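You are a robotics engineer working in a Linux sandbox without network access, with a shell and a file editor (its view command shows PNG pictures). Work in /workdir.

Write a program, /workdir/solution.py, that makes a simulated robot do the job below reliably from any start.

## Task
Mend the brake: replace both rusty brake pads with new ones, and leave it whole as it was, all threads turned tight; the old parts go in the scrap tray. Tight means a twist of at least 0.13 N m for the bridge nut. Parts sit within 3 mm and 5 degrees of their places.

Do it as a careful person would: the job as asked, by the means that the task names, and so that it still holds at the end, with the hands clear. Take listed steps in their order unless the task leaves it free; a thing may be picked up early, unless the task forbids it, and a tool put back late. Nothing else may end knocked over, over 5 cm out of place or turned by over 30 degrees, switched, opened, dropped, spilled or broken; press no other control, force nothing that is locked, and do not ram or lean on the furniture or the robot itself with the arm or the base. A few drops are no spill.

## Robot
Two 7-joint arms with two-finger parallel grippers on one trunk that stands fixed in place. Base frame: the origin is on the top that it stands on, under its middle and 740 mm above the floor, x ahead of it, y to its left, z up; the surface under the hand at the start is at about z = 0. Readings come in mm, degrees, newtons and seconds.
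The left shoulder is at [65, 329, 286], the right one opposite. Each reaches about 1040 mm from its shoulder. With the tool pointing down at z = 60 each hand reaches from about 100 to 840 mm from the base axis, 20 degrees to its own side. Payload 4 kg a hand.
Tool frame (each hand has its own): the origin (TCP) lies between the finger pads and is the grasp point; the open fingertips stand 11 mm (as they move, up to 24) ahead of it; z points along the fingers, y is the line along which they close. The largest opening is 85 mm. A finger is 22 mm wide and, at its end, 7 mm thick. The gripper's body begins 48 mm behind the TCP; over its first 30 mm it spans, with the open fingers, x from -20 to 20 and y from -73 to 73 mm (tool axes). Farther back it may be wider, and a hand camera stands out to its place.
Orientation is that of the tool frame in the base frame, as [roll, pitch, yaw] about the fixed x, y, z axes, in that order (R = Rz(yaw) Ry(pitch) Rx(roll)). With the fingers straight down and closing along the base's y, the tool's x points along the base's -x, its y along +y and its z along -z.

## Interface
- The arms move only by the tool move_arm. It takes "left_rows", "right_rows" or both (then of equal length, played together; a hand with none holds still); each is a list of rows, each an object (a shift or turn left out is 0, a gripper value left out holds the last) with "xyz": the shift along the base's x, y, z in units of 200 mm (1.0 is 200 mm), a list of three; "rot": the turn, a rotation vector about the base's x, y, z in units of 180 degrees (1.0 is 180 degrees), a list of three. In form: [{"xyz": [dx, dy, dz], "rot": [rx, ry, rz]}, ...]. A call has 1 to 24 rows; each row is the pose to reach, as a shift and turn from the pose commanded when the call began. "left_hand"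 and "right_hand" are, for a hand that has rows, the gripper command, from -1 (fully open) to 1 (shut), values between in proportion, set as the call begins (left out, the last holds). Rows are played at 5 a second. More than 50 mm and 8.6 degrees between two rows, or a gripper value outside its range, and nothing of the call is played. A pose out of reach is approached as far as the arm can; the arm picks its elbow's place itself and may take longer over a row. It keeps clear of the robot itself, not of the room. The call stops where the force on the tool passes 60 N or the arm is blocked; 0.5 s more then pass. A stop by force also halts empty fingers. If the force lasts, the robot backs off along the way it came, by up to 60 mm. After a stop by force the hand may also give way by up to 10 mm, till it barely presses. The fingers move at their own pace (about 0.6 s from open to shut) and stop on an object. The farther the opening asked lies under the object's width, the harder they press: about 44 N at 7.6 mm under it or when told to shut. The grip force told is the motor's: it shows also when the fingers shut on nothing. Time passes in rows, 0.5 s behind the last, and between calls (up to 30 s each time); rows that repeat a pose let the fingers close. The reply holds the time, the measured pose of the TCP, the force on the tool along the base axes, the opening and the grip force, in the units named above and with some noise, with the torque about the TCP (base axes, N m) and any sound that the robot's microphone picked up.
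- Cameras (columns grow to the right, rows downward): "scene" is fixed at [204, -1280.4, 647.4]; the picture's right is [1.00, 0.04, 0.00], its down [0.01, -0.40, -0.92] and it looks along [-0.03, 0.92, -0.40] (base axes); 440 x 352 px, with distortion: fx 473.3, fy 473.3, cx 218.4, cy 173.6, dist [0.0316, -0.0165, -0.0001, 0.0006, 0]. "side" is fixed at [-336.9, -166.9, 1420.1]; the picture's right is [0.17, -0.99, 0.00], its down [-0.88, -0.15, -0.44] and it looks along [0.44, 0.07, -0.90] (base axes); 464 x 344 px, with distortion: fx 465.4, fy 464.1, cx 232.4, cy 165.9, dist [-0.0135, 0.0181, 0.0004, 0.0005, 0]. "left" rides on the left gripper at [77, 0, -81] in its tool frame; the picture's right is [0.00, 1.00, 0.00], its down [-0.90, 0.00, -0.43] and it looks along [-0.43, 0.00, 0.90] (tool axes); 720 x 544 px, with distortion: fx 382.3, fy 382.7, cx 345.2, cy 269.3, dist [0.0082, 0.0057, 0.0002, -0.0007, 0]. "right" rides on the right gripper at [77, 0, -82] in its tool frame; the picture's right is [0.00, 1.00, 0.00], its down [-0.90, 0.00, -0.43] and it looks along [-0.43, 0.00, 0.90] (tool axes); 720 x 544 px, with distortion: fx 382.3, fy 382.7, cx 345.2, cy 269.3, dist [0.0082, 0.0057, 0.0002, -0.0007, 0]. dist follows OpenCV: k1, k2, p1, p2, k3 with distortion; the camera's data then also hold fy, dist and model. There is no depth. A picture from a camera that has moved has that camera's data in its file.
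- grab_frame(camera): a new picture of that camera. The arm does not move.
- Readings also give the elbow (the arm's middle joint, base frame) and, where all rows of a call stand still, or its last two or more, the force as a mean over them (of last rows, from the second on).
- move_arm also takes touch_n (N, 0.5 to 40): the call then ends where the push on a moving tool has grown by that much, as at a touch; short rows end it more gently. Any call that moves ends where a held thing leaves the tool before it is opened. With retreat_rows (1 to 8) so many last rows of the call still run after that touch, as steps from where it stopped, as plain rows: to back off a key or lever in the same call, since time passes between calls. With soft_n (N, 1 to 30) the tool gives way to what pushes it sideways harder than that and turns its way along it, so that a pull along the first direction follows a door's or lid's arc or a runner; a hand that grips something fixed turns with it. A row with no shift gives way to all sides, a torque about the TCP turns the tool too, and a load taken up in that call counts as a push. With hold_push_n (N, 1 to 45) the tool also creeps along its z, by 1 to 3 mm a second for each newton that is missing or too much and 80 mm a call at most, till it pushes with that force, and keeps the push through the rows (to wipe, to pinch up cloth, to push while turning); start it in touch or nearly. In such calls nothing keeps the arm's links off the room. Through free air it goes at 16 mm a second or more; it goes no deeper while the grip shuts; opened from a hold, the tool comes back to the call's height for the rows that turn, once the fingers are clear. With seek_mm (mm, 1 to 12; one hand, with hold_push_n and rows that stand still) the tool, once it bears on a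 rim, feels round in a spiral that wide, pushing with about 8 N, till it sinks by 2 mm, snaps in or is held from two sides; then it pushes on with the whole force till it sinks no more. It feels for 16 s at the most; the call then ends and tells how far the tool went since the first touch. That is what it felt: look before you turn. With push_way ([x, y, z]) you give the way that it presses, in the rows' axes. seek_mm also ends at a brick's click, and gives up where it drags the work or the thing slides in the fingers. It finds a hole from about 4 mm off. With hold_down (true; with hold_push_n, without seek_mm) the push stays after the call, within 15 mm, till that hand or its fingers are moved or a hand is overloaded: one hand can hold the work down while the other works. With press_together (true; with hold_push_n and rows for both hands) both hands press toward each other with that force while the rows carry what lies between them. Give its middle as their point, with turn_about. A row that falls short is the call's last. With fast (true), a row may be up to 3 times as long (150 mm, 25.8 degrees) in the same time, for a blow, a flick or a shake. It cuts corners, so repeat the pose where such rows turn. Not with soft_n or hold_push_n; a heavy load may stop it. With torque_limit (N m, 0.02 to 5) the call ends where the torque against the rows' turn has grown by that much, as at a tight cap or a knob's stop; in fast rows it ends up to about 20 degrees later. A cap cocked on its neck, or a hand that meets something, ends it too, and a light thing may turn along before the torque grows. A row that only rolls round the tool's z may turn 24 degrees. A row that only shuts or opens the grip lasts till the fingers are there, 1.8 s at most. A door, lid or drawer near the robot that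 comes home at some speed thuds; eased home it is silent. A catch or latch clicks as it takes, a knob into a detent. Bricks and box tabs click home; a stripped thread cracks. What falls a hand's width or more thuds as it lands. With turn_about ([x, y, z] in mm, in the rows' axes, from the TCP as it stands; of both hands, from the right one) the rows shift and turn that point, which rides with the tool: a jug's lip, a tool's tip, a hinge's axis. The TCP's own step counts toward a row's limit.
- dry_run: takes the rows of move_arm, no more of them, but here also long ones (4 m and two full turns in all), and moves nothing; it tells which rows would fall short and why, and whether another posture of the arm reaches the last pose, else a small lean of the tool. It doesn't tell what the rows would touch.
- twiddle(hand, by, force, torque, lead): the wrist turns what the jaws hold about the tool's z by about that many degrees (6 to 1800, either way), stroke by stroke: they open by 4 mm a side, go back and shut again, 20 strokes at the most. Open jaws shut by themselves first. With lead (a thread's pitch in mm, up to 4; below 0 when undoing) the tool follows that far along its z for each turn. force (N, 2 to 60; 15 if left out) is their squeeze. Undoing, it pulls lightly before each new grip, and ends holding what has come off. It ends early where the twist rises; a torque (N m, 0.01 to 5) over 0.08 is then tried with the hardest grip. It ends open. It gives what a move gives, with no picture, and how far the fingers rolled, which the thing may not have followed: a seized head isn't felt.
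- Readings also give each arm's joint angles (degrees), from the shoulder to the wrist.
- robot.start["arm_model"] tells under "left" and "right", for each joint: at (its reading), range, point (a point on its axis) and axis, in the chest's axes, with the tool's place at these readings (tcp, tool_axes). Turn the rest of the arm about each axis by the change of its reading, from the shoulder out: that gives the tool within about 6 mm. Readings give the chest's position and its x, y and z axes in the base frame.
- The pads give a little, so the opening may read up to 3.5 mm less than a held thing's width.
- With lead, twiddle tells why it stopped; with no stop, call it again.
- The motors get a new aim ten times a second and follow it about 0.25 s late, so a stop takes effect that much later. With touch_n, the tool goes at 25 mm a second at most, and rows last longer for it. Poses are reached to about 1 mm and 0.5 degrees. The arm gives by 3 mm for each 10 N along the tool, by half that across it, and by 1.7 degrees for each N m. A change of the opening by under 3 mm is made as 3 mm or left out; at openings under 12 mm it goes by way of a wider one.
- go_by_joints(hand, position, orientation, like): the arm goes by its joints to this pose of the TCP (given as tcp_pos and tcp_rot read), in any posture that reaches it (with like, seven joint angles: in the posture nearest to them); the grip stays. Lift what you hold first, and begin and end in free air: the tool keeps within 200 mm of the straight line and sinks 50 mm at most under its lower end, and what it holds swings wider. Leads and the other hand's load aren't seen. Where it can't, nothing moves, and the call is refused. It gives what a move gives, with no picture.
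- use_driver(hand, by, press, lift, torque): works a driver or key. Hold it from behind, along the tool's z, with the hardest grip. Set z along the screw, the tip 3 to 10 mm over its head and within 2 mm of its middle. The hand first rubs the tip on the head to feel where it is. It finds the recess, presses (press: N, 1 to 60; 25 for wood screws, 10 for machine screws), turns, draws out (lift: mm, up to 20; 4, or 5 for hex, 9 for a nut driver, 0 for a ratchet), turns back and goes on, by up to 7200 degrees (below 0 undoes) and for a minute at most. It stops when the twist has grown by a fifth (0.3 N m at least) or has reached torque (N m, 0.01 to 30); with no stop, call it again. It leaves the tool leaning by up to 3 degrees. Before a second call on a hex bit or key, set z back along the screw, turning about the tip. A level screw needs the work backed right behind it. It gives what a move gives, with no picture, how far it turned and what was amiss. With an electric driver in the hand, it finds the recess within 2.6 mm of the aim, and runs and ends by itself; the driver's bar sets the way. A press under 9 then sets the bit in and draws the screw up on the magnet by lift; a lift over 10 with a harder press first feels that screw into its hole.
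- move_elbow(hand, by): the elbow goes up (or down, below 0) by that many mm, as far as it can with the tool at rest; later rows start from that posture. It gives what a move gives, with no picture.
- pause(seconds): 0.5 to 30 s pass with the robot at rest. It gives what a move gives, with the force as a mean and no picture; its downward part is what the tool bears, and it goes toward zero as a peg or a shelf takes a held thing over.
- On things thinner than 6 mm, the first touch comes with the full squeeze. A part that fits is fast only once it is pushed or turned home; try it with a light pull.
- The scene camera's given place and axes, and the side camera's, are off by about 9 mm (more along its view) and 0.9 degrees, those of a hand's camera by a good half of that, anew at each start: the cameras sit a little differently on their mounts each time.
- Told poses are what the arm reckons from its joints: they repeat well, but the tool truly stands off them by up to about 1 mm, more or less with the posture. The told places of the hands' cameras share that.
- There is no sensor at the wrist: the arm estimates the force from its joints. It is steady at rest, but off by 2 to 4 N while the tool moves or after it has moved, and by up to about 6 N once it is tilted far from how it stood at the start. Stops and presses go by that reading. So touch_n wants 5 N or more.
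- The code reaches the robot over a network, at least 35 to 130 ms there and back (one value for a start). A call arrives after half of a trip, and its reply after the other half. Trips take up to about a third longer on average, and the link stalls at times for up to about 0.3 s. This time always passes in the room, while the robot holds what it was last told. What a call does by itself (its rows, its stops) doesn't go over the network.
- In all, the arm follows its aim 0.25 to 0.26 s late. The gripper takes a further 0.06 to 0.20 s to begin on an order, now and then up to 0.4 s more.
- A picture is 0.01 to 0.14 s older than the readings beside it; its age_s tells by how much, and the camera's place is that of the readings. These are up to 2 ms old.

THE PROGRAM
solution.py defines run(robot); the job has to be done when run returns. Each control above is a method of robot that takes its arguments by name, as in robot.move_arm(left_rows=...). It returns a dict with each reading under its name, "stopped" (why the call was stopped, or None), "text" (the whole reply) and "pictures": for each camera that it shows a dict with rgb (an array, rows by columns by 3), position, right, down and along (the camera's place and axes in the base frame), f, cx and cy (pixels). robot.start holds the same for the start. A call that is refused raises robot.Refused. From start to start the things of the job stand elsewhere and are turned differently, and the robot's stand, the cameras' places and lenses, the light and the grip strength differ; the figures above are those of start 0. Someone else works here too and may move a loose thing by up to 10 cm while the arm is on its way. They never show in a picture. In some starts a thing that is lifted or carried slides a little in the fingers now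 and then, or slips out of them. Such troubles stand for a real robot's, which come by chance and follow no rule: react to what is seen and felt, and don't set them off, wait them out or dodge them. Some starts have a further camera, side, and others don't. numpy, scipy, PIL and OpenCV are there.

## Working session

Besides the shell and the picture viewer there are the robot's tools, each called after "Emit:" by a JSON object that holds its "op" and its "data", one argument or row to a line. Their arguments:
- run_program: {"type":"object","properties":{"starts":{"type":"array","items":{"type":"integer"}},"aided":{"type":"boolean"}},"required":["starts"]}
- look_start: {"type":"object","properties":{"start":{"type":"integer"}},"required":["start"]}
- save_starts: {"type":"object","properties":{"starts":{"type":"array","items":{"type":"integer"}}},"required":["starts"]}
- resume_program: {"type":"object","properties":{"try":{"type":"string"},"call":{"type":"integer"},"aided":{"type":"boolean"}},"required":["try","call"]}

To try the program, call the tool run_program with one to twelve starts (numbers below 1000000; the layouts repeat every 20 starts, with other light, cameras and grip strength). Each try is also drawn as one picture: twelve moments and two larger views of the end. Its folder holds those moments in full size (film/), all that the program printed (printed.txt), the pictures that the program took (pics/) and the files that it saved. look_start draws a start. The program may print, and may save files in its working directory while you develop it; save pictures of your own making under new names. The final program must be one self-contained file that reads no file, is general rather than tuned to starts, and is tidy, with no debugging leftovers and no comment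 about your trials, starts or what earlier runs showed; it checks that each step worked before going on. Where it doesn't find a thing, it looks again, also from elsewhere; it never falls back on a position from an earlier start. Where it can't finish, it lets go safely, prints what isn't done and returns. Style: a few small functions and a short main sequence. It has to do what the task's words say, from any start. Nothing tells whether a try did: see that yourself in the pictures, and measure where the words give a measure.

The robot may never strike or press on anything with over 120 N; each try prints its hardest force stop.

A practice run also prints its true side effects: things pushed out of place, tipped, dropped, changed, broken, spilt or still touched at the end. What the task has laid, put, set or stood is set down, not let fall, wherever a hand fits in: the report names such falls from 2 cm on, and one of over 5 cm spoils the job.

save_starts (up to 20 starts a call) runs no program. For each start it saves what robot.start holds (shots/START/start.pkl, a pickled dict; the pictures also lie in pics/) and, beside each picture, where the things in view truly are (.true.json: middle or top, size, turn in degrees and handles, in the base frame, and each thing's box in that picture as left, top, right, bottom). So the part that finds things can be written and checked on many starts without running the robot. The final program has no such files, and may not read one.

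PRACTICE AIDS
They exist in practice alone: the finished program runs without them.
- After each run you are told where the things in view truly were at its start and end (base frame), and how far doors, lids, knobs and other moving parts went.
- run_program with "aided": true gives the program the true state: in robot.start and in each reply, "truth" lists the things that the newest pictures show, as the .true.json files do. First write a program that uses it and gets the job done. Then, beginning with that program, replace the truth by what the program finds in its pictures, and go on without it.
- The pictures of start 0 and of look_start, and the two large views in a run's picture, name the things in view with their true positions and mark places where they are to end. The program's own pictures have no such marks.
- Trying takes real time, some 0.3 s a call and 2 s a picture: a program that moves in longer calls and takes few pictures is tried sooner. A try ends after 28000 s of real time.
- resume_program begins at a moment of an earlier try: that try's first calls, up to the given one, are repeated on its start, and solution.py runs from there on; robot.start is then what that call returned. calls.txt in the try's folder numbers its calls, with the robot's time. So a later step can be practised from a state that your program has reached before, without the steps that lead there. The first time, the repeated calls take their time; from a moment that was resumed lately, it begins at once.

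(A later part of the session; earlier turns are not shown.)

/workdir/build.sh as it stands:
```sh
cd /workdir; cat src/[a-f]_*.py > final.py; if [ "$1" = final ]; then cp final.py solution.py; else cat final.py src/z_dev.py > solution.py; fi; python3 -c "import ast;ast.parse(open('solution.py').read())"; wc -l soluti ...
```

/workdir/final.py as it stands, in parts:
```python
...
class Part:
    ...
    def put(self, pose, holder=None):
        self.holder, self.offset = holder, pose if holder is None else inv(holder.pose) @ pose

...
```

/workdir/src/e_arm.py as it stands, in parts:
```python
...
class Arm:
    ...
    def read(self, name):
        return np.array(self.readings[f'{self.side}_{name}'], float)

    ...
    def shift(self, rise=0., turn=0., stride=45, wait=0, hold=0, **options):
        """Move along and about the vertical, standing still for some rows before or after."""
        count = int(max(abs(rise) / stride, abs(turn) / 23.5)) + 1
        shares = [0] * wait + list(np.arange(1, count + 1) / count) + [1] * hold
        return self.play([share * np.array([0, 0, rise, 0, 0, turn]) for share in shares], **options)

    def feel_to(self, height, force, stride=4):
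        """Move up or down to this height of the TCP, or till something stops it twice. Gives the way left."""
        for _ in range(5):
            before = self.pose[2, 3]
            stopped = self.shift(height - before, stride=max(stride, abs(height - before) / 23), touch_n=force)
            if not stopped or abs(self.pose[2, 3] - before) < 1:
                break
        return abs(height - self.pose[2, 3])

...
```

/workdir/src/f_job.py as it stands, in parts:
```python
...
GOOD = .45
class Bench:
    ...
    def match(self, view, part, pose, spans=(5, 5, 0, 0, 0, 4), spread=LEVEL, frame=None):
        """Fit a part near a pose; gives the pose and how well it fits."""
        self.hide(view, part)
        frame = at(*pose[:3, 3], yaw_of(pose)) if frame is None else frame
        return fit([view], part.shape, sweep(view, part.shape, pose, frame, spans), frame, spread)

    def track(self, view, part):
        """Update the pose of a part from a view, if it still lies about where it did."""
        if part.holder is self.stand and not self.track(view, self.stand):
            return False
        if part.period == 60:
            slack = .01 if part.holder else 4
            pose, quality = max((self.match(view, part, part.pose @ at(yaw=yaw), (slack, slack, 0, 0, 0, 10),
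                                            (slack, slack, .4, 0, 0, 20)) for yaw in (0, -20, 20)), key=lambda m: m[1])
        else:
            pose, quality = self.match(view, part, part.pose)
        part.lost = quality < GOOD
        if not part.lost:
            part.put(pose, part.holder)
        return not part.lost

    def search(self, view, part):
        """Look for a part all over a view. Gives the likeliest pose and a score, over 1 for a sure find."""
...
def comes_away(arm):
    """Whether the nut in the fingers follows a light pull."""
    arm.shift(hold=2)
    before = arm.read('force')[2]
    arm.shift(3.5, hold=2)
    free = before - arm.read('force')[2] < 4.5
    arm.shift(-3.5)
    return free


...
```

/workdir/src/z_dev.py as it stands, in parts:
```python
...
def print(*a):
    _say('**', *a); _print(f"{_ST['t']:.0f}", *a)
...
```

View /workdir/v/o.png

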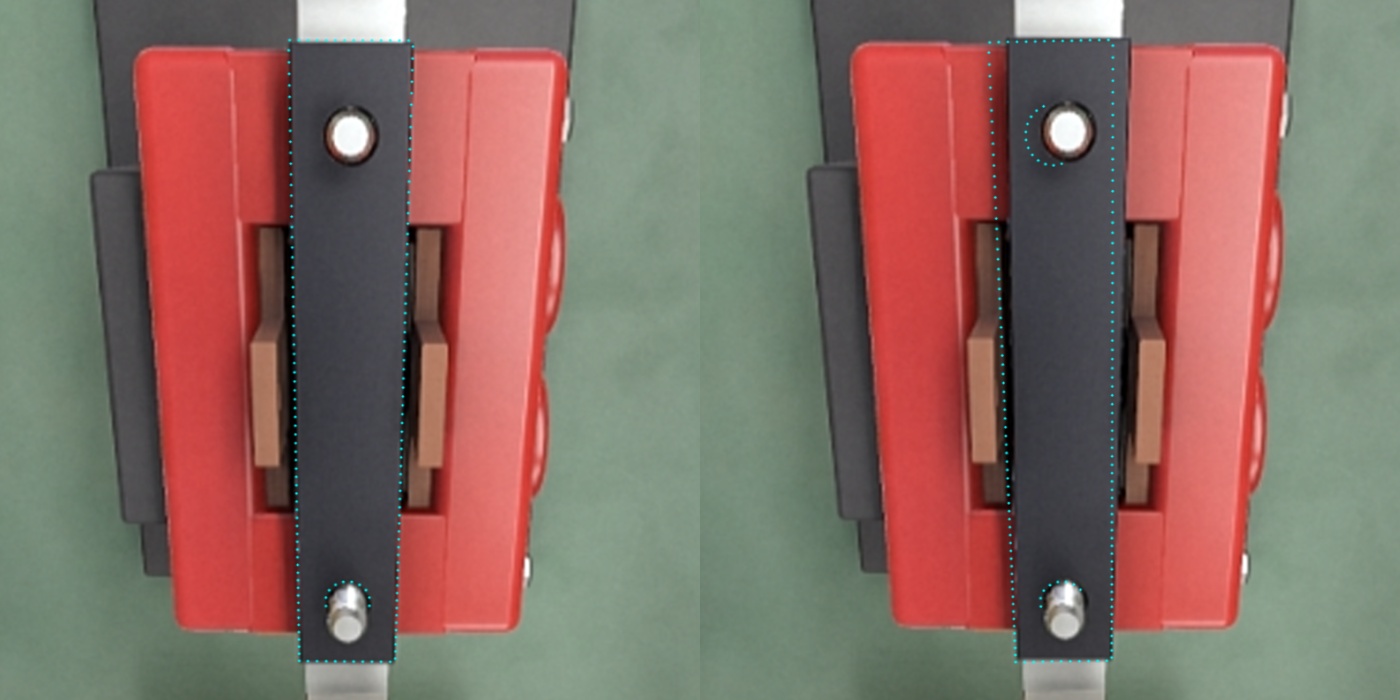

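```bash
cd /workdir && cat > ev.py <<'E'
import pickle,sys,numpy as np
np.set_printoptions(precision=1,suppress=True,linewidth=220)
L=pickle.load(open(f'runs/{sys.argv[1]}/log.pkl','rb')); a,b=int(sys.argv[2]),int(sys.argv[3])
for e in L['events']:
    if a<=e['n']<=b:
        r=e['r']; kw=dict(e['kw']); side='right' if any(k.startswith('right') for k in kw) else 'left'
        rows=kw.pop(side+'_rows',None); rs=f"{rows[0]}x {np.array(rows[1]['xyz'])*200} {np.array(rows[1]['rot'])*180}" if rows else ''
        kw={k:(round(v,2) if isinstance(v,float) else v) for k,v in kw.items()}
        if side+'_tcp_pos' in r: print(e['n'],f"{r['t']:.0f}",e['k'][:4],side[0],rs,kw or '','->',np.array(r[side+'_tcp_pos']),'yaw',r[side+'_tcp_rot'][2],'F',np.array(r[side+'_force']),'Tz',r[side+'_wrist_torque'][2],'w',r[side+'_gripper_width'],(r['stopped'] or '')[:40])
        else: print(e['n'],e['k'],kw)
E
python3 ev.py 011_start6 94 110; python3 ev.py 011_start6 52 58; grep -n "" runs/011_start6/trace.txt | sed -n 1,14p; cat runs/011_start6/printed.txt | tail -20
```

```text
94 223 move l 15x [0. 0. 0.] [   0.    0. -240.] {'left_hand': 0.36} -> [200.5 -97.4 201. ] yaw 176.9 F [ 1.5  0.3 -3.2] Tz 0.0 w 27.4 
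95 224 move l 1x [0. 0. 0.] [0. 0. 0.] {'left_hand': 1.0} -> [200.4 -96.8 201.9] yaw 177.5 F [ 2.6  1.2 -1.6] Tz 0.04 w 16.6 
96 228 move l 11x [0.  0.  0.8] [  0.   0. 240.]  -> [199.8 -97.4 202.6] yaw 57.4 F [-2.7  5.1  0. ] Tz -0.02 w 16.6 
97 233 move l 15x [0. 0. 0.] [   0.    0. -240.] {'left_hand': 0.36} -> [200.6 -96.7 202.6] yaw 177.0 F [ 0.5  1.  -3.2] Tz 0.11 w 27.4 
98 235 move l 1x [0. 0. 0.] [0. 0. 0.] {'left_hand': 1.0} -> [200.6 -96.7 202.4] yaw 177.2 F [ 0.   0.8 -3.4] Tz 0.09 w 17.0 
99 238 move l 11x [0.  0.  0.8] [  0.   0. 240.]  -> [199.7 -97.2 203.2] yaw 57.3 F [ 1.4  3.5 -3.7] Tz 0.03 w 16.6 
100 243 move l 15x [0. 0. 0.] [   0.    0. -240.] {'left_hand': 0.36} -> [200.8 -96.9 203.2] yaw 177.1 F [0.6 1.8 0. ] Tz 0.06 w 27.4 
101 244 move l 1x [0. 0. 0.] [0. 0. 0.] {'left_hand': 1.0} -> [200.8 -96.9 202.9] yaw 177.1 F [ 0.8  2.2 -0.4] Tz -0.09 w 16.6 
102 248 move l 11x [0.  0.  0.8] [  0.   0. 240.]  -> [199.8 -97.6 203.6] yaw 57.2 F [ 1.2  0.8 -1.9] Tz -0.06 w 16.6 
103 249 move l 3x [0. 0. 0.] [0. 0. 0.]  -> [199.9 -97.3 203.5] yaw 57.0 F [ 0.9  0.7 -2.1] Tz -0.04 w 16.6 
104 250 move l 3x [0.  0.  3.5] [0. 0. 0.]  -> [199.7 -97.4 207.3] yaw 57.0 F [ 0.8  0.5 -2.5] Tz 0.01 w 16.6 
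105 251 move l 1x [ 0.   0.  -3.5] [0. 0. 0.]  -> [199.8 -97.4 207.3] yaw 57.0 F [-0.4  2.3  6.1] Tz 0.02 w 16.6 
106 252 move l 4x [ 0.  0. 15.] [0. 0. 0.] {'touch_n': 15} -> [200.3 -97.4 218.8] yaw 57.0 F [ 0.8 -0.5 -2.8] Tz 0.05 w 16.6 
107 256 move l 7x [ 0.   0.  61.2] [0. 0. 0.] {'touch_n': 20} -> [200.1 -96.8 279.9] yaw 57.0 F [ 0.3  0.4 -4.2] Tz 0.04 w 16.6 
108 260 move l 18x [150.9 166.5 140.1] [  -0.1   -0.4 -147.2]  -> [351.1  69.5 420.2] yaw -90.0 F [ 0.3  0.9 -1.7] Tz 0.09 w 16.6 
109 grab_frame {'camera': 'left'}
110 264 move l 21x [  29.9    0.1 -267.5] [  0.3   0.5 149.8]  -> [381.4  70.3 152.2] yaw 59.9 F [-0.3  1.9 -3.2] Tz 0.03 w 16.6 
52 123 move l 15x [0. 0. 0.] [   0.    0. -240.] {'left_hand': 0.36} -> [201.   -2.4 203.4] yaw 178.9 F [ 1.7  0.5 -2.5] Tz 0.01 w 27.4 
53 124 move l 1x [0. 0. 0.] [0. 0. 0.] {'left_hand': 1.0} -> [201.   -2.7 203.4] yaw 178.9 F [ 2.4 -0.9 -2.4] Tz -0.01 w 16.6 
54 128 move l 11x [0.  0.  0.8] [  0.   0. 240.]  -> [199.6  -3.8 204.8] yaw 59.0 F [-0.6  1.3 -1. ] Tz 0.01 w 16.6 
55 129 move l 3x [0. 0. 0.] [0. 0. 0.]  -> [199.6  -3.8 204.4] yaw 58.9 F [-1.3  1.1 -1.2] Tz 0.03 w 16.6 
56 130 move l 3x [0.  0.  3.5] [0. 0. 0.]  -> [200.   -3.9 206.8] yaw 58.9 F [-0.7 -0.4 -3.9] Tz -0.09 w 16.6 
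57 131 move l 1x [ 0.   0.  -3.5] [0. 0. 0.]  -> [199.6  -3.3 203.6] yaw 58.9 F [ 0.5 -2.2 -2.3] Tz -0.03 w 16.6 
58 132 move l 4x [ 0.  0. 15.] [0. 0. 0.] {'touch_n': 15} -> [200.4  -2.2 218.8] yaw 58.9 F [ 0.3  1.3 -1.8] Tz -0.08 w 16.6 
1:0 #0 ===== use  cpu 0
2:19 #8   fit brake z450 q0.52 d[-1.  -2.2  4.8  0.   0.  -0.2] err [-11.3  -5.1   4.8] 179.8
3:19 #8   fit brake z450 q0.79 d[0.8 2.6 5.6 0.  0.  0. ] err [-0.9 -4.9  5.6] 0.0
4:19 #8   fit brake z450 q0.54 d[-0.7 -1.7  5.6  0.   0.  -0.1] err [-10.9  -4.9   5.6] 179.9
5:19 #8   fit brake z450 q0.79 d[0.7 1.6 5.4 0.  0.  0. ] err [-1.  -4.9  5.4] 0.0
6:21 #10   fit brake z391 q0.88 d[-0.6  0.4  1.7 -0.2  0.1  0.2] err [-0.1 -4.5  7.3] 0.2
7:22 #12   fit brake z281 q0.79 d[ 0.2 -0.7  1.8 -0.3  0.1  0.1] err [ 0.9 -5.2  7.4] 0.1
8:25 #14   fit brake z280 q0.76 d[-0.6 -0.   1.5  0.1  0.3  0.1] err [-5.1 -0.9  7.1] 0.1
9:28 #16   fit brake z280 q0.71 d[ 0.2  0.2  1.4  0.5 -0.1  0.1] err [-1.4  5.1  7. ] 0.1
10:28 #16 calibrated left [ 74.09  -5.58 -74.87 -19.71 -19.71  88.71] err [-0.3  0.   0. ] -0.1
11:28 #16 ===== remove_nut bridge nut cpu 1
12:34 #20   fit brake z306 q0.77 d[-0.3 -0.2 -0.   0.   0.   0. ] err [-0.5  0.4 -0. ] -0.1
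13:34 #20   fit bridge nut z306 q0.68 d[0.  0.  0.1 0.  0.  0.2] err [-0.4  0.4 -1.4] 0.1
14:34 #20   fit bridge nut z306 q0.67 d[-0.   0.   0.1  0.   0.  19.2] err [-0.4  0.4 -1.5] -1.0
252 the bridge nut does not come free
280 the bridge is not where it was
302 the bridge is not where it was
324 the bridge is not where it was
346 the bridge is not where it was
348 not done: the bridge is not where it was
```

```bash
cd /workdir && python3 - <<'E'
import re
p='src/f_job.py'; s=open(p).read()
s=s.replace('''        if part.holder is self.stand and not self.track(view, self.stand):
            return False
        if part.period == 60:
            slack = .01 if part.holder else 4
''','''        seated = part.holder is self.stand
        if seated and not self.track(view, self.stand):
            return False
        if part.period == 60:
            slack = .01 if seated else 4
''')
s=s.replace('''        else:
            pose, quality = self.match(view, part, part.pose)
        part.lost = quality < GOOD
        if not part.lost:
            part.put(pose, part.holder)
        return not part.lost
''','''        else:
            pose, quality = self.match(view, part, part.pose)
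        if quality > GOOD and (part.period == 60 or not seated):
            part.put(pose, part.holder)
        part.lost = quality < GOOD and not seated
        return not part.lost
''')
s=s.replace('''    free = before - arm.read('force')[2] < 4.5
    arm.shift(-3.5)
    return free
''','''    if before - arm.read('force')[2] < 4.5:
        return True
    arm.shift(-3.5)
    return False
''')
open(p,'w').write(s)
p='src/e_arm.py'; s=open(p).read()
s=s.replace('''            stopped = self.shift(height - before, stride=max(stride, abs(height - before) / 23), touch_n=force)
            if not stopped or abs(self.pose[2, 3] - before) < 1:
''','''            self.shift(height - before, stride=max(stride, abs(height - before) / 23), touch_n=force)
            if abs(self.pose[2, 3] - height) < 1.5 or abs(self.pose[2, 3] - before) < 1:
''')
open(p,'w').write(s)
E
sh build.sh
```

```text
989 solution.py
```

Emit:
{"op": "run_program", "data": {
  "starts": [0,1,4,6,2,3,5,7],
  "aided": true
}}

```text
start 0: the program ran to its end; ended at 868 s after 551 calls; force stops 0; side effects: none; picture: runs/012_start0/film.png
truly, at the start (base frame, mm): new brake pad middle [193.0, -154.0, 42.0], turned -68.0 degrees; new brake pad middle [245.0, -133.0, 42.0], turned -68.0 degrees; pad retainer clip middle [250.0, 50.0, 164.0], turned -90.0 degrees; black caliper bridge middle [250.0, 50.0, 162.0], turned -90.0 degrees; bridge nut middle [250.0, 97.0, 180.0], turned -90.0 degrees; bridge nut middle [250.0, 3.0, 180.0], turned -90.0 degrees; rusty brake pad middle [238.0, 50.0, 145.0], turned -90.0 degrees; rusty brake pad middle [262.0, 50.0, 145.0], turned 90.0 degrees; scrap top [260.0, 320.0, 4.0], turned -90.0 degrees; brake stand middle [255.0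, 50.0, 90.0], turned -90.0 degrees; scrap tray middle [260.0, 320.0, 18.0], turned -90.0 degrees; slotted pad block middle [219.0, -143.0, 11.0], turned -68.0 degrees; black spin-on filter middle [600.0, 470.0, 41.0], turned -90.0 degrees
truly, at the end (base frame, mm): new brake pad middle [261.0, 51.0, 145.0], turned 90.0 degrees; new brake pad middle [239.0, 52.0, 145.0], turned -91.0 degrees; pad retainer clip middle [250.0, 51.0, 164.0], turned -91.0 degrees; black caliper bridge middle [250.0, 52.0, 162.0], turned -91.0 degrees; bridge nut middle [250.0, 98.0, 180.0], turned 129.0 degrees; bridge nut middle [250.0, 4.0, 180.0], turned 118.0 degrees; rusty brake pad middle [283.0, 285.0, 38.0], turned -90.0 degrees; rusty brake pad middle [239.0, 285.0, 38.0], turned 90.0 degrees; scrap top [260.0, 320.0, 4.0], turned -90.0 degrees; brake stand middle [255.0, 51.0, 90.0], turned -90.0 degrees; slotted pad block middle [219.0, -143.0, 11.0], turned -68.0 degrees; scrap tray middle [260.0, 320.0, 18.0], turned -90.0 degrees
868 done

start 1: the program ran to its end; ended at 801 s after 429 calls; force stops 0; side effects: none; picture: runs/012_start1/film.png
truly, at the start (base frame, mm): new brake pad middle [228.0, -332.0, 42.0], turned -112.0 degrees; new brake pad middle [280.0, -353.0, 42.0], turned -112.0 degrees; pad retainer clip middle [150.0, -100.0, 164.0], turned -90.0 degrees; black caliper bridge middle [150.0, -100.0, 162.0], turned -90.0 degrees; bridge nut middle [150.0, -53.0, 180.0], turned -90.0 degrees; bridge nut middle [150.0, -147.0, 180.0], turned -90.0 degrees; rusty brake pad middle [138.0, -100.0, 145.0], turned -90.0 degrees; rusty brake pad middle [162.0, -100.0, 145.0], turned 90.0 degrees; scrap top [160.0, 170.0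, 4.0], turned -90.0 degrees; brake leaflet middle [463.0, -495.0, 133.0], turned -89.0 degrees; slotted pad block middle [254.0, -343.0, 11.0], turned -112.0 degrees; brake stand middle [155.0, -100.0, 90.0], turned -90.0 degrees
truly, at the end (base frame, mm): new brake pad middle [139.0, -98.0, 145.0], turned -91.0 degrees; new brake pad middle [163.0, -98.0, 145.0], turned 90.0 degrees; pad retainer clip middle [151.0, -99.0, 164.0], turned -91.0 degrees; black caliper bridge middle [150.0, -99.0, 162.0], turned -91.0 degrees; bridge nut middle [151.0, -51.0, 180.0], turned 115.0 degrees; bridge nut middle [150.0, -145.0, 180.0], turned 109.0 degrees; rusty brake pad middle [138.0, 131.0, 38.0], turned -90.0 degrees; rusty brake pad middle [181.0, 131.0, 38.0], turned 90.0 degrees; scrap top [160.0, 170.0, 4.0], turned -90.0 degrees; brake stand middle [156.0, -98.0, 90.0], turned -91.0 degrees; slotted pad block middle [254.0, -343.0, 11.0], turned -112.0 degrees; scrap tray middle [160.0, 170.0, 18.0], turned -90.0 degrees
801 done

start 4: the program ran to its end; ended at 415 s after 232 calls; force stops 0; side effects: none; picture: runs/012_start4/film.png
truly, at the start (base frame, mm): new brake pad middle [381.0, -343.0, 42.0], turned -69.0 degrees; new brake pad middle [433.0, -323.0, 42.0], turned -69.0 degrees; pad retainer clip middle [318.0, -106.0, 164.0], turned -45.0 degrees; black caliper bridge middle [318.0, -106.0, 162.0], turned -45.0 degrees; bridge nut middle [285.0, -73.0, 180.0], turned -45.0 degrees; bridge nut middle [351.0, -139.0, 180.0], turned -45.0 degrees; rusty brake pad middle [310.0, -114.0, 145.0], turned -45.0 degrees; rusty brake pad middle [326.0, -98.0, 145.0], turned 135.0 degrees; scrap top [134.0, 92.0, 4.0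], turned -45.0 degrees; brake stand middle [322.0, -102.0, 90.0], turned -45.0 degrees; slotted pad block middle [407.0, -333.0, 11.0], turned -69.0 degrees
truly, at the end (base frame, mm): new brake pad middle [381.0, -343.0, 42.0], turned -69.0 degrees; new brake pad middle [433.0, -323.0, 42.0], turned -69.0 degrees; pad retainer clip middle [410.0, 227.0, 10.0], turned -45.0 degrees; black caliper bridge middle [382.0, 169.0, 6.0], turned -45.0 degrees; bridge nut middle [384.0, 84.0, 12.0], turned 135.0 degrees; bridge nut middle [334.0, 119.0, 12.0], turned 135.0 degrees; rusty brake pad middle [175.0, 83.0, 38.0], turned -46.0 degrees; rusty brake pad middle [144.0, 51.0, 38.0], turned 135.0 degrees; scrap top [134.0, 92.0, 4.0], turned -45.0 degrees; black spin-on filter middle [269.0, 438.0, 41.0], turned -45.0 degrees; scrap tray middle [134.0, 92.0, 18.0], turned -45.0 degrees; brake stand middle [321.0, -103.0, 90.0], turned -45.0 degrees
376 the new pad is nowhere to be seen
388 the new pad is nowhere to be seen
400 the new pad is nowhere to be seen
413 the new pad is nowhere to be seen
414 not done: the new pad is nowhere to be seen

start 6: the program ran to its end; ended at 367 s after 188 calls; force stops 0; side effects: bk old1 is still touched; picture: runs/012_start6/film.png
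truly, at the start (base frame, mm): new brake pad middle [49.0, -226.0, 42.0], turned -84.0 degrees; new brake pad middle [105.0, -220.0, 42.0], turned -84.0 degrees; pad retainer clip middle [200.0, -50.0, 164.0], turned -90.0 degrees; black caliper bridge middle [200.0, -50.0, 162.0], turned -90.0 degrees; bridge nut middle [200.0, -3.0, 180.0], turned -90.0 degrees; bridge nut middle [200.0, -97.0, 180.0], turned -90.0 degrees; rusty brake pad middle [188.0, -50.0, 145.0], turned -90.0 degrees; rusty brake pad middle [212.0, -50.0, 145.0], turned 90.0 degrees; scrap top [210.0, 220.0, 4.0], turned -90.0 degrees; brake stand middle [205.0, -50.0, 90.0], turned -90.0 degrees; brake leaflet middle [414.0, -434.0, 133.0], turned -96.0 degrees
truly, at the end (base frame, mm): new brake pad middle [49.0, -226.0, 42.0], turned -84.0 degrees; new brake pad middle [105.0, -220.0, 42.0], turned -84.0 degrees; pad retainer clip middle [499.0, 90.0, 10.0], turned -90.0 degrees; black caliper bridge middle [438.0, 70.0, 6.0], turned -90.0 degrees; bridge nut middle [380.0, 20.0, 12.0], turned 90.0 degrees; bridge nut middle [370.0, 90.0, 12.0], turned 90.0 degrees; rusty brake pad middle [233.0, 180.0, 38.0], turned -90.0 degrees; rusty brake pad middle [449.0, 232.0, 34.0], turned -90.0 degrees; scrap top [210.0, 220.0, 4.0], turned -90.0 degrees; black spin-on filter middle [550.0, 370.0, 41.0], turned -90.0 degrees; scrap tray middle [210.0, 220.0, 18.0], turned -90.0 degrees; caliper paint can middle [530.0, 500.0, 63.0], turned -90.0 degrees; brake stand middle [204.0, -50.0, 90.0], turned -90.0 degrees
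347 something is in the way of the rusty pad
367 not done: something is in the way of the rusty pad

start 2: the program ran to its end; ended at 32 s after 21 calls; force stops 0; side effects: none; picture: runs/012_start2/film.png
truly, at the start (base frame, mm): new brake pad middle [194.0, -163.0, 42.0], turned -84.0 degrees; new brake pad middle [250.0, -157.0, 42.0], turned -84.0 degrees; pad retainer clip middle [250.0, 100.0, 164.0], turned -90.0 degrees; black caliper bridge middle [250.0, 100.0, 162.0], turned -90.0 degrees; bridge nut middle [250.0, 147.0, 180.0], turned -90.0 degrees; bridge nut middle [250.0, 53.0, 180.0], turned -90.0 degrees; rusty brake pad middle [238.0, 100.0, 145.0], turned -90.0 degrees; rusty brake pad middle [262.0, 100.0, 145.0], turned 90.0 degrees; scrap top [260.0, 370.0, 4.0], turned -90.0 degrees; brake stand middle [255.0, 100.0, 90.0], turned -90.0 degrees; brake leaflet middle [526.0, -142.0, 133.0], turned -83.0 degrees; slotted pad block middle [222.0, -160.0, 11.0], turned -84.0 degrees; scrap tray middle [260.0, 370.0, 18.0], turned -90.0 degrees; black spin-on filter middle [600.0, 520.0, 41.0], turned -90.0 degrees
truly, at the end (base frame, mm): new brake pad middle [194.0, -163.0, 42.0], turned -84.0 degrees; new brake pad middle [250.0, -157.0, 42.0], turned -84.0 degrees; pad retainer clip middle [250.0, 100.0, 164.0], turned -90.0 degrees; black caliper bridge middle [250.0, 100.0, 162.0], turned -90.0 degrees; bridge nut middle [250.0, 147.0, 180.0], turned -90.0 degrees; bridge nut middle [250.0, 53.0, 180.0], turned -90.0 degrees; rusty brake pad middle [238.0, 100.0, 145.0], turned -90.0 degrees; rusty brake pad middle [262.0, 100.0, 145.0], turned 90.0 degrees; scrap top [260.0, 370.0, 4.0], turned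 -90.0 degrees; brake stand middle [255.0, 100.0, 90.0], turned -90.0 degrees
20 the left arm did not get to [290.  22. 450.]
24 the left arm did not get to [290.  20. 450.]
27 the left arm did not get to [290.  20. 450.]
30 the left arm did not get to [290.  20. 450.]
32 not done: the left arm did not get to [290.  20. 450.]

start 3: the program ran to its end; ended at 467 s after 267 calls; force stops 0; side effects: none; picture: runs/012_start3/film.png
truly, at the start (base frame, mm): new brake pad middle [182.0, -244.0, 42.0], turned -103.0 degrees; new brake pad middle [237.0, -256.0, 42.0], turned -103.0 degrees; pad retainer clip middle [200.0, 50.0, 164.0], turned -90.0 degrees; black caliper bridge middle [200.0, 50.0, 162.0], turned -90.0 degrees; bridge nut middle [200.0, 97.0, 180.0], turned -90.0 degrees; bridge nut middle [200.0, 3.0, 180.0], turned -90.0 degrees; rusty brake pad middle [188.0, 50.0, 145.0], turned -90.0 degrees; rusty brake pad middle [212.0, 50.0, 145.0], turned 90.0 degrees; scrap top [210.0, 320.0, 4.0], turned -90.0 degrees; brake stand middle [205.0, 50.0, 90.0], turned -90.0 degrees; brake leaflet middle [481.0, -252.0, 133.0], turned -90.0 degrees; scrap tray middle [210.0, 320.0, 18.0], turned -90.0 degrees; slotted pad block middle [210.0, -250.0, 11.0], turned -103.0 degrees; black spin-on filter middle [550.0, 470.0, 41.0], turned -90.0 degrees
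truly, at the end (base frame, mm): new brake pad middle [182.0, -244.0, 42.0], turned -103.0 degrees; new brake pad middle [237.0, -256.0, 42.0], turned -103.0 degrees; pad retainer clip middle [500.0, 177.0, 10.0], turned -90.0 degrees; black caliper bridge middle [441.0, 169.0, 6.0], turned -90.0 degrees; bridge nut middle [379.0, 118.0, 12.0], turned 90.0 degrees; bridge nut middle [372.0, 189.0, 12.0], turned 90.0 degrees; rusty brake pad middle [233.0, 284.0, 38.0], turned -90.0 degrees; rusty brake pad middle [189.0, 285.0, 38.0], turned 90.0 degrees; scrap top [210.0, 320.0, 4.0], turned -90.0 degrees; brake stand middle [204.0, 51.0, 90.0], turned -90.0 degrees; scrap tray middle [210.0, 320.0, 18.0], turned -90.0 degrees
400 the new pad is nowhere to be seen
421 the new pad is nowhere to be seen
443 the new pad is nowhere to be seen
465 the new pad is nowhere to be seen
467 not done: the new pad is nowhere to be seen

start 5: the program ran to its end; ended at 764 s after 429 calls; force stops 0; side effects: none; picture: runs/012_start5/film.png
truly, at the start (base frame, mm): new brake pad middle [294.0, -207.0, 42.0], turned -67.0 degrees; new brake pad middle [346.0, -185.0, 42.0], turned -67.0 degrees; pad retainer clip middle [250.0, 50.0, 164.0], turned -90.0 degrees; black caliper bridge middle [250.0, 50.0, 162.0], turned -90.0 degrees; bridge nut middle [250.0, 97.0, 180.0], turned -90.0 degrees; bridge nut middle [250.0, 3.0, 180.0], turned -90.0 degrees; rusty brake pad middle [238.0, 50.0, 145.0], turned -90.0 degrees; rusty brake pad middle [262.0, 50.0, 145.0], turned 90.0 degrees; scrap top [260.0, 320.0, 4.0], turned -90.0 degrees; brake stand middle [255.0, 50.0, 90.0], turned -90.0 degrees; slotted pad block middle [320.0, -196.0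, 11.0], turned -67.0 degrees; scrap tray middle [260.0, 320.0, 18.0], turned -90.0 degrees
truly, at the end (base frame, mm): new brake pad middle [238.0, 51.0, 145.0], turned -90.0 degrees; new brake pad middle [262.0, 52.0, 145.0], turned 90.0 degrees; pad retainer clip middle [249.0, 52.0, 164.0], turned -90.0 degrees; black caliper bridge middle [251.0, 51.0, 162.0], turned -90.0 degrees; bridge nut middle [250.0, 99.0, 180.0], turned 154.0 degrees; bridge nut middle [250.0, 5.0, 180.0], turned 130.0 degrees; rusty brake pad middle [283.0, 284.0, 38.0], turned -90.0 degrees; rusty brake pad middle [239.0, 284.0, 38.0], turned 90.0 degrees; scrap top [260.0, 320.0, 4.0], turned -90.0 degrees; brake stand middle [255.0, 52.0, 90.0], turned -90.0 degrees; slotted pad block middle [320.0, -196.0, 11.0], turned -67.0 degrees; scrap tray middle [260.0, 320.0, 18.0], turned -90.0 degrees
764 done

start 7: the program ran to its end; ended at 31 s after 19 calls; force stops 0; side effects: none; picture: runs/012_start7/film.png
truly, at the start (base frame, mm): new brake pad middle [110.0, -171.0, 42.0], turned -103.0 degrees; new brake pad middle [164.0, -184.0, 42.0], turned -103.0 degrees; pad retainer clip middle [200.0, 50.0, 164.0], turned -90.0 degrees; black caliper bridge middle [200.0, 50.0, 162.0], turned -90.0 degrees; bridge nut middle [200.0, 97.0, 180.0], turned -90.0 degrees; bridge nut middle [200.0, 3.0, 180.0], turned -90.0 degrees; rusty brake pad middle [188.0, 50.0, 145.0], turned -90.0 degrees; rusty brake pad middle [212.0, 50.0, 145.0], turned 90.0 degrees; scrap top [210.0, 320.0, 4.0], turned -90.0 degrees; brake stand middle [205.0, 50.0, 90.0], turned -90.0 degrees; black spin-on filter middle [550.0, 470.0, 41.0], turned -90.0 degrees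; caliper paint can middle [530.0, 600.0, 63.0], turned -90.0 degrees; scrap tray middle [210.0, 320.0, 18.0], turned -90.0 degrees
truly, at the end (base frame, mm): new brake pad middle [110.0, -171.0, 42.0], turned -103.0 degrees; new brake pad middle [164.0, -184.0, 42.0], turned -103.0 degrees; pad retainer clip middle [200.0, 50.0, 164.0], turned -90.0 degrees; black caliper bridge middle [200.0, 50.0, 162.0], turned -90.0 degrees; bridge nut middle [200.0, 97.0, 180.0], turned -90.0 degrees; bridge nut middle [200.0, 3.0, 180.0], turned -90.0 degrees; rusty brake pad middle [188.0, 50.0, 145.0], turned -90.0 degrees; rusty brake pad middle [212.0, 50.0, 145.0], turned 90.0 degrees; scrap top [210.0, 320.0, 4.0], turned -90.0 degrees; brake stand middle [205.0, 50.0, 90.0], turned -90.0 degrees
18 the left arm did not get to [290.  22. 450.]
22 the left arm did not get to [290.  20. 450.]
26 the left arm did not get to [290.  20. 450.]
29 the left arm did not get to [290.  20. 450.]
31 not done: the left arm did not get to [290.  20. 450.]
```

```bash
cd /workdir; cat runs/012_start2/trace.txt | head -12; python3 ev.py 012_start2 0 9; python3 ev.py 012_start7 0 8; head -5 runs/012_start7/trace.txt; for s in 3 4; do echo == $s; sed -n '/mount new pad/,$p' runs/012_start$s/trace.txt | head -14; done; echo == 6; sed -n '/scrap rusty/,$p' runs/012_start6/trace.txt | grep -v "fit brake"
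```

```text
0 #0 ===== use  cpu 0
20 #7   !! move_arm left hand out of reach, approached as far as the arm can: row 16 (row 16: joint 1 at its end (1 is at the shoulder); short by 3.0 mm and 6.0 degrees)
20 #7 ** the left arm did not get to [290.  22. 450.]
24 #11   !! move_arm left hand out of reach, approached as far as the arm can: row 5 (row 5: joint 1 at its end (1 is at the shoulder); short by 3.0 mm and 3.0 degrees)
24 #11 ** the left arm did not get to [290.  20. 450.]
27 #15   !! move_arm left hand out of reach, approached as far as the arm can: row 3 (row 3: joint 1 at its end (1 is at the shoulder); short by 15.0 mm and 7.0 degrees)
27 #15 ** the left arm did not get to [290.  20. 450.]
30 #19   !! move_arm left hand out of reach, approached as far as the arm can: row 1 (row 1: joint 1 at its end (1 is at the shoulder); short by 15.0 mm and 3.0 degrees)
30 #19 ** the left arm did not get to [290.  20. 450.]
32 #21 ** not done: the left arm did not get to [290.  20. 450.]
1 1 move r 2x [ 0.   0.  80.4] [ 0.  0. -0.]  -> [375.1  22.5 400.2] yaw -180.0 F [-1.4  0.4 -0.8] Tz 0.0 w 85.1 
2 6 move r 21x [ -85.1 -242.5   59.8] [   0.     0.1 -122.2]  -> [ 290.7 -220.5  459.1] yaw 57.8 F [-0.9 -0.4 -0.8] Tz 0.08 w 85.1 
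3 12 move r 21x [-265.7 -269.5    0.9] [  0.   -0.  -97.8]  -> [  25.3 -489.3  461. ] yaw -39.9 F [-1.1 -0.9 -0.1] Tz -0.06 w 85.1 
4 13 move r 5x [-175.3 -150.7   -1. ] [-0.1 -0.  -0.1]  -> [-150.1 -640.2  459.2] yaw -40.0 F [ 1.1  0.5 -2.2] Tz 0.02 w 85.1 
5 14 move l 1x [ 0.   0.  15.8] [0. 0. 0.]  -> [403.  365.1 400.5] yaw 180.0 F [-1.3  1.3 -1.1] Tz -0.16 w 85.1 
6 16 move l 7x [-113.  -305.1   49.5] [-0.  0. -0.]  -> [290.   58.9 449.7] yaw 180.0 F [-0.4  1.5  0.3] Tz 0.05 w 85.1 
7 20 move l 21x [  0.  -37.1   0.3] [ -0.2  -0.3 171.8] {'left_hand': -1.0} -> [291.5  33.1 450.7] yaw -54.7 F [-0.2  0.5  0.6] Tz 0.06 w 85.1 
8 21 move l 1x [0. 0. 0.] [0. 0. 0.] {'left_hand': -1.0} -> [291.5  33.1 450.7] yaw -54.8 F [-0.1  0.5  0.5] Tz 0.06 w 85.1 
9 21 move l 1x [0. 0. 0.] [0. 0. 0.] {'touch_n': 20} -> [291.5  33.1 450.8] yaw -54.8 F [-0.2  0.6  0.6] Tz 0.06 w 85.1 
1 5 move r 21x [ -85.5 -194.    49.4] [  -0.    -0.  -130.3]  -> [ 290.3 -219.8  459.9] yaw 49.3 F [-0.5  0.2  0.5] Tz -0.14 w 85.1 
2 11 move r 21x [-300.3 -300.2    0.1] [  0.1  -0.1 -89.3]  -> [  -9.5 -520.   460.3] yaw -39.5 F [-0.2  0.3  0.2] Tz -0.14 w 85.1 
3 12 move r 4x [-140.5 -120.    -0.3] [ 0.2  0.2 -0.5]  -> [-149.  -639.8  459.5] yaw -39.9 F [-0.3  1.5  0.3] Tz 0.05 w 85.1 
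4 14 move l 7x [-121.5 -295.    51.3] [0. 0. 0.]  -> [289.4  60.1 449.9] yaw -180.0 F [0.1 2.7 0.3] Tz 0.1 w 85.1 
5 18 move l 21x [  0.6 -38.3   0.1] [ -0.1   0.  171.8] {'left_hand': -1.0} -> [290.3  35.5 450.2] yaw -62.4 F [-0.1  2.1 -1.9] Tz -0.02 w 85.1 
6 19 move l 1x [0. 0. 0.] [0. 0. 0.] {'left_hand': -1.0} -> [290.3  35.6 450.1] yaw -62.5 F [ 0.   2.1 -2. ] Tz -0.02 w 85.1 
7 20 move l 1x [0. 0. 0.] [0. 0. 0.] {'touch_n': 20} -> [290.3  35.6 450.1] yaw -62.5 F [-0.1  2.1 -2. ] Tz -0.03 w 85.1 
8 20 move l 1x [-0.3 24.4 -0.1] [ 0.  0. -0.]  -> [289.9  60.5 450. ] yaw -62.6 F [0.3 1.2 0.7] Tz 0.08 w 85.1 
0 #0 ===== use  cpu 0
18 #5   !! move_arm left hand out of reach, approached as far as the arm can: row 15 (row 15: joint 1 at its end (1 is at the shoulder); short by 2.0 mm and 5.0 degrees)
18 #5 ** the left arm did not get to [290.  22. 450.]
22 #9   !! move_arm left hand out of reach, approached as far as the arm can: row 6 (row 6: joint 1 at its end (1 is at the shoulder); short by 6.0 mm and 8.0 degrees)
22 #9 ** the left arm did not get to [290.  20. 450.]
== 3
384 #197 ===== mount new pad cpu 5
387 #199   fit new pad z401 q0.23 d[ 5.1 -1.4 -0.   0.   0.  -0.2] err [-6.2 -5.5 -0. ] -167.2
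387 #199   fit new pad z401 q0.36 d[-5.6 -1.8 -0.   0.   0.  -9.7] err [-0.4 -5.  -0. ] 3.3
391 #203   fit new pad z400 q0.21 d[-0.1 -2.8  0.   0.   0.  -7.2] err [-7.6 -3.7  0. ] -174.2
391 #203   fit new pad z400 q0.46 d[ -0.5  -0.1  -0.    0.    0.  -10.6] err [-1.4 -3.1 -0. ] 2.4
391 #203   fit new pad z400 q0.22 d[-0.  -0.4 -0.   0.   0.  -0.2] err [-9.6 -7.6 -0. ] -167.2
391 #203   fit new pad z400 q0.40 d[ -0.2  -1.   -0.    0.    0.  -10.6] err [-2.  -7.4 -0. ] 2.4
393 #205   fit new pad z241 q0.19 d[ 5.6 -1.6 -0.   0.   0.   5.4] err [-12.4   5.3  -0. ] 158.4
393 #205   fit new pad z241 q0.32 d[-5.1  1.1  0.   0.   0.   5.8] err [-6.2 -0.6  0. ] -21.2
393 #205   fit new pad z241 q0.29 d[-3.2 -2.7 -0.   0.   0.  10. ] err [-8.9  2.1 -0. ] -177.0
393 #205   fit new pad z241 q0.63 d[2.6 1.8 0.  0.  0.  7.8] err [-1.1 -0.1  0. ] 0.8
396 #207   fit new pad z400 q0.37 d[ 3.   1.4 -0.   0.   0.  -8.8] err [-9.2  0.4 -0. ] -175.8
396 #207   fit new pad z400 q0.47 d[-1.  -1.8 -0.   0.   0.  -9.7] err [-0.6 -1.7 -0. ] 3.3
398 #209   fit new pad z239 q0.21 d[ 3.6 -4.9 -0.   0.   0.  -0.4] err [-13.6  -0.9  -0. ] 152.6
== 4
365 #184 ===== mount new pad cpu 4
376 #194 ** the new pad is nowhere to be seen
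388 #206 ** the new pad is nowhere to be seen
400 #218 ** the new pad is nowhere to be seen
413 #230 ** the new pad is nowhere to be seen
414 #232 ** not done: the new pad is nowhere to be seen
== 6
305 #146 ===== scrap rusty pad cpu 3
308 #148   fit scrap tray z399 q0.71 d[-0.3  2.3  0.1  0.   0.  -0.1] err [ 0.4 -3.9 -0.4] -0.1
309 #150   fit scrap tray z240 q0.70 d[-0.   3.3  0.1  0.   0.  -0.1] err [ 0.7 -3.9 -0.4] -0.1
309 #151 choose left rusty pad [  3.  -4.  73. 178.  -0. -23.] twist -14 -35 goal [-230.   35.    4.]
312 #153   fit rusty pad z295 q0.73 d[-0.6  0.4 -0.   0.   0.   0.2] err [0.5 0.5 0.1] 0.4
314 #155   fit rusty pad z223 q0.76 d[-0.6  0.4  0.   0.   0.   0.1] err [ 0.3  0.6 -0.2] 0.4
319 #159 took rusty pad 4.8 [ 1.5  1.6 -1.7]
330 #166 set rusty pad [-231.   35.    4.]
330 #166 ===== scrap rusty pad cpu 4
332 #168   fit scrap tray z280 q0.69 d[ 0.6  0.4  0.1  0.   0.  -0. ] err [ 0.3 -3.3 -0.3] -0.1
332 #169 choose left rusty pad [ -3.  -5.  73.   0. 165.   0.] twist -18 -29 goal [-232.  -10.    4.]
334 #171   fit rusty pad z293 q0.75 d[ 0.1  0.5 -0.   0.   0.   0.7] err [-0.4  0.5 -0.2] 0.8
336 #173   fit rusty pad z225 q0.69 d[-5.5 -4.3 -0.   0.   0.   0.9] err [ 4.2 -5.3 -0.3] 1.0
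340 #177 took rusty pad 4.8 [ 0.9  1.1 -1. ]
347 #181 ** something is in the way of the rusty pad
367 #188 ** not done: something is in the way of the rusty pad
```

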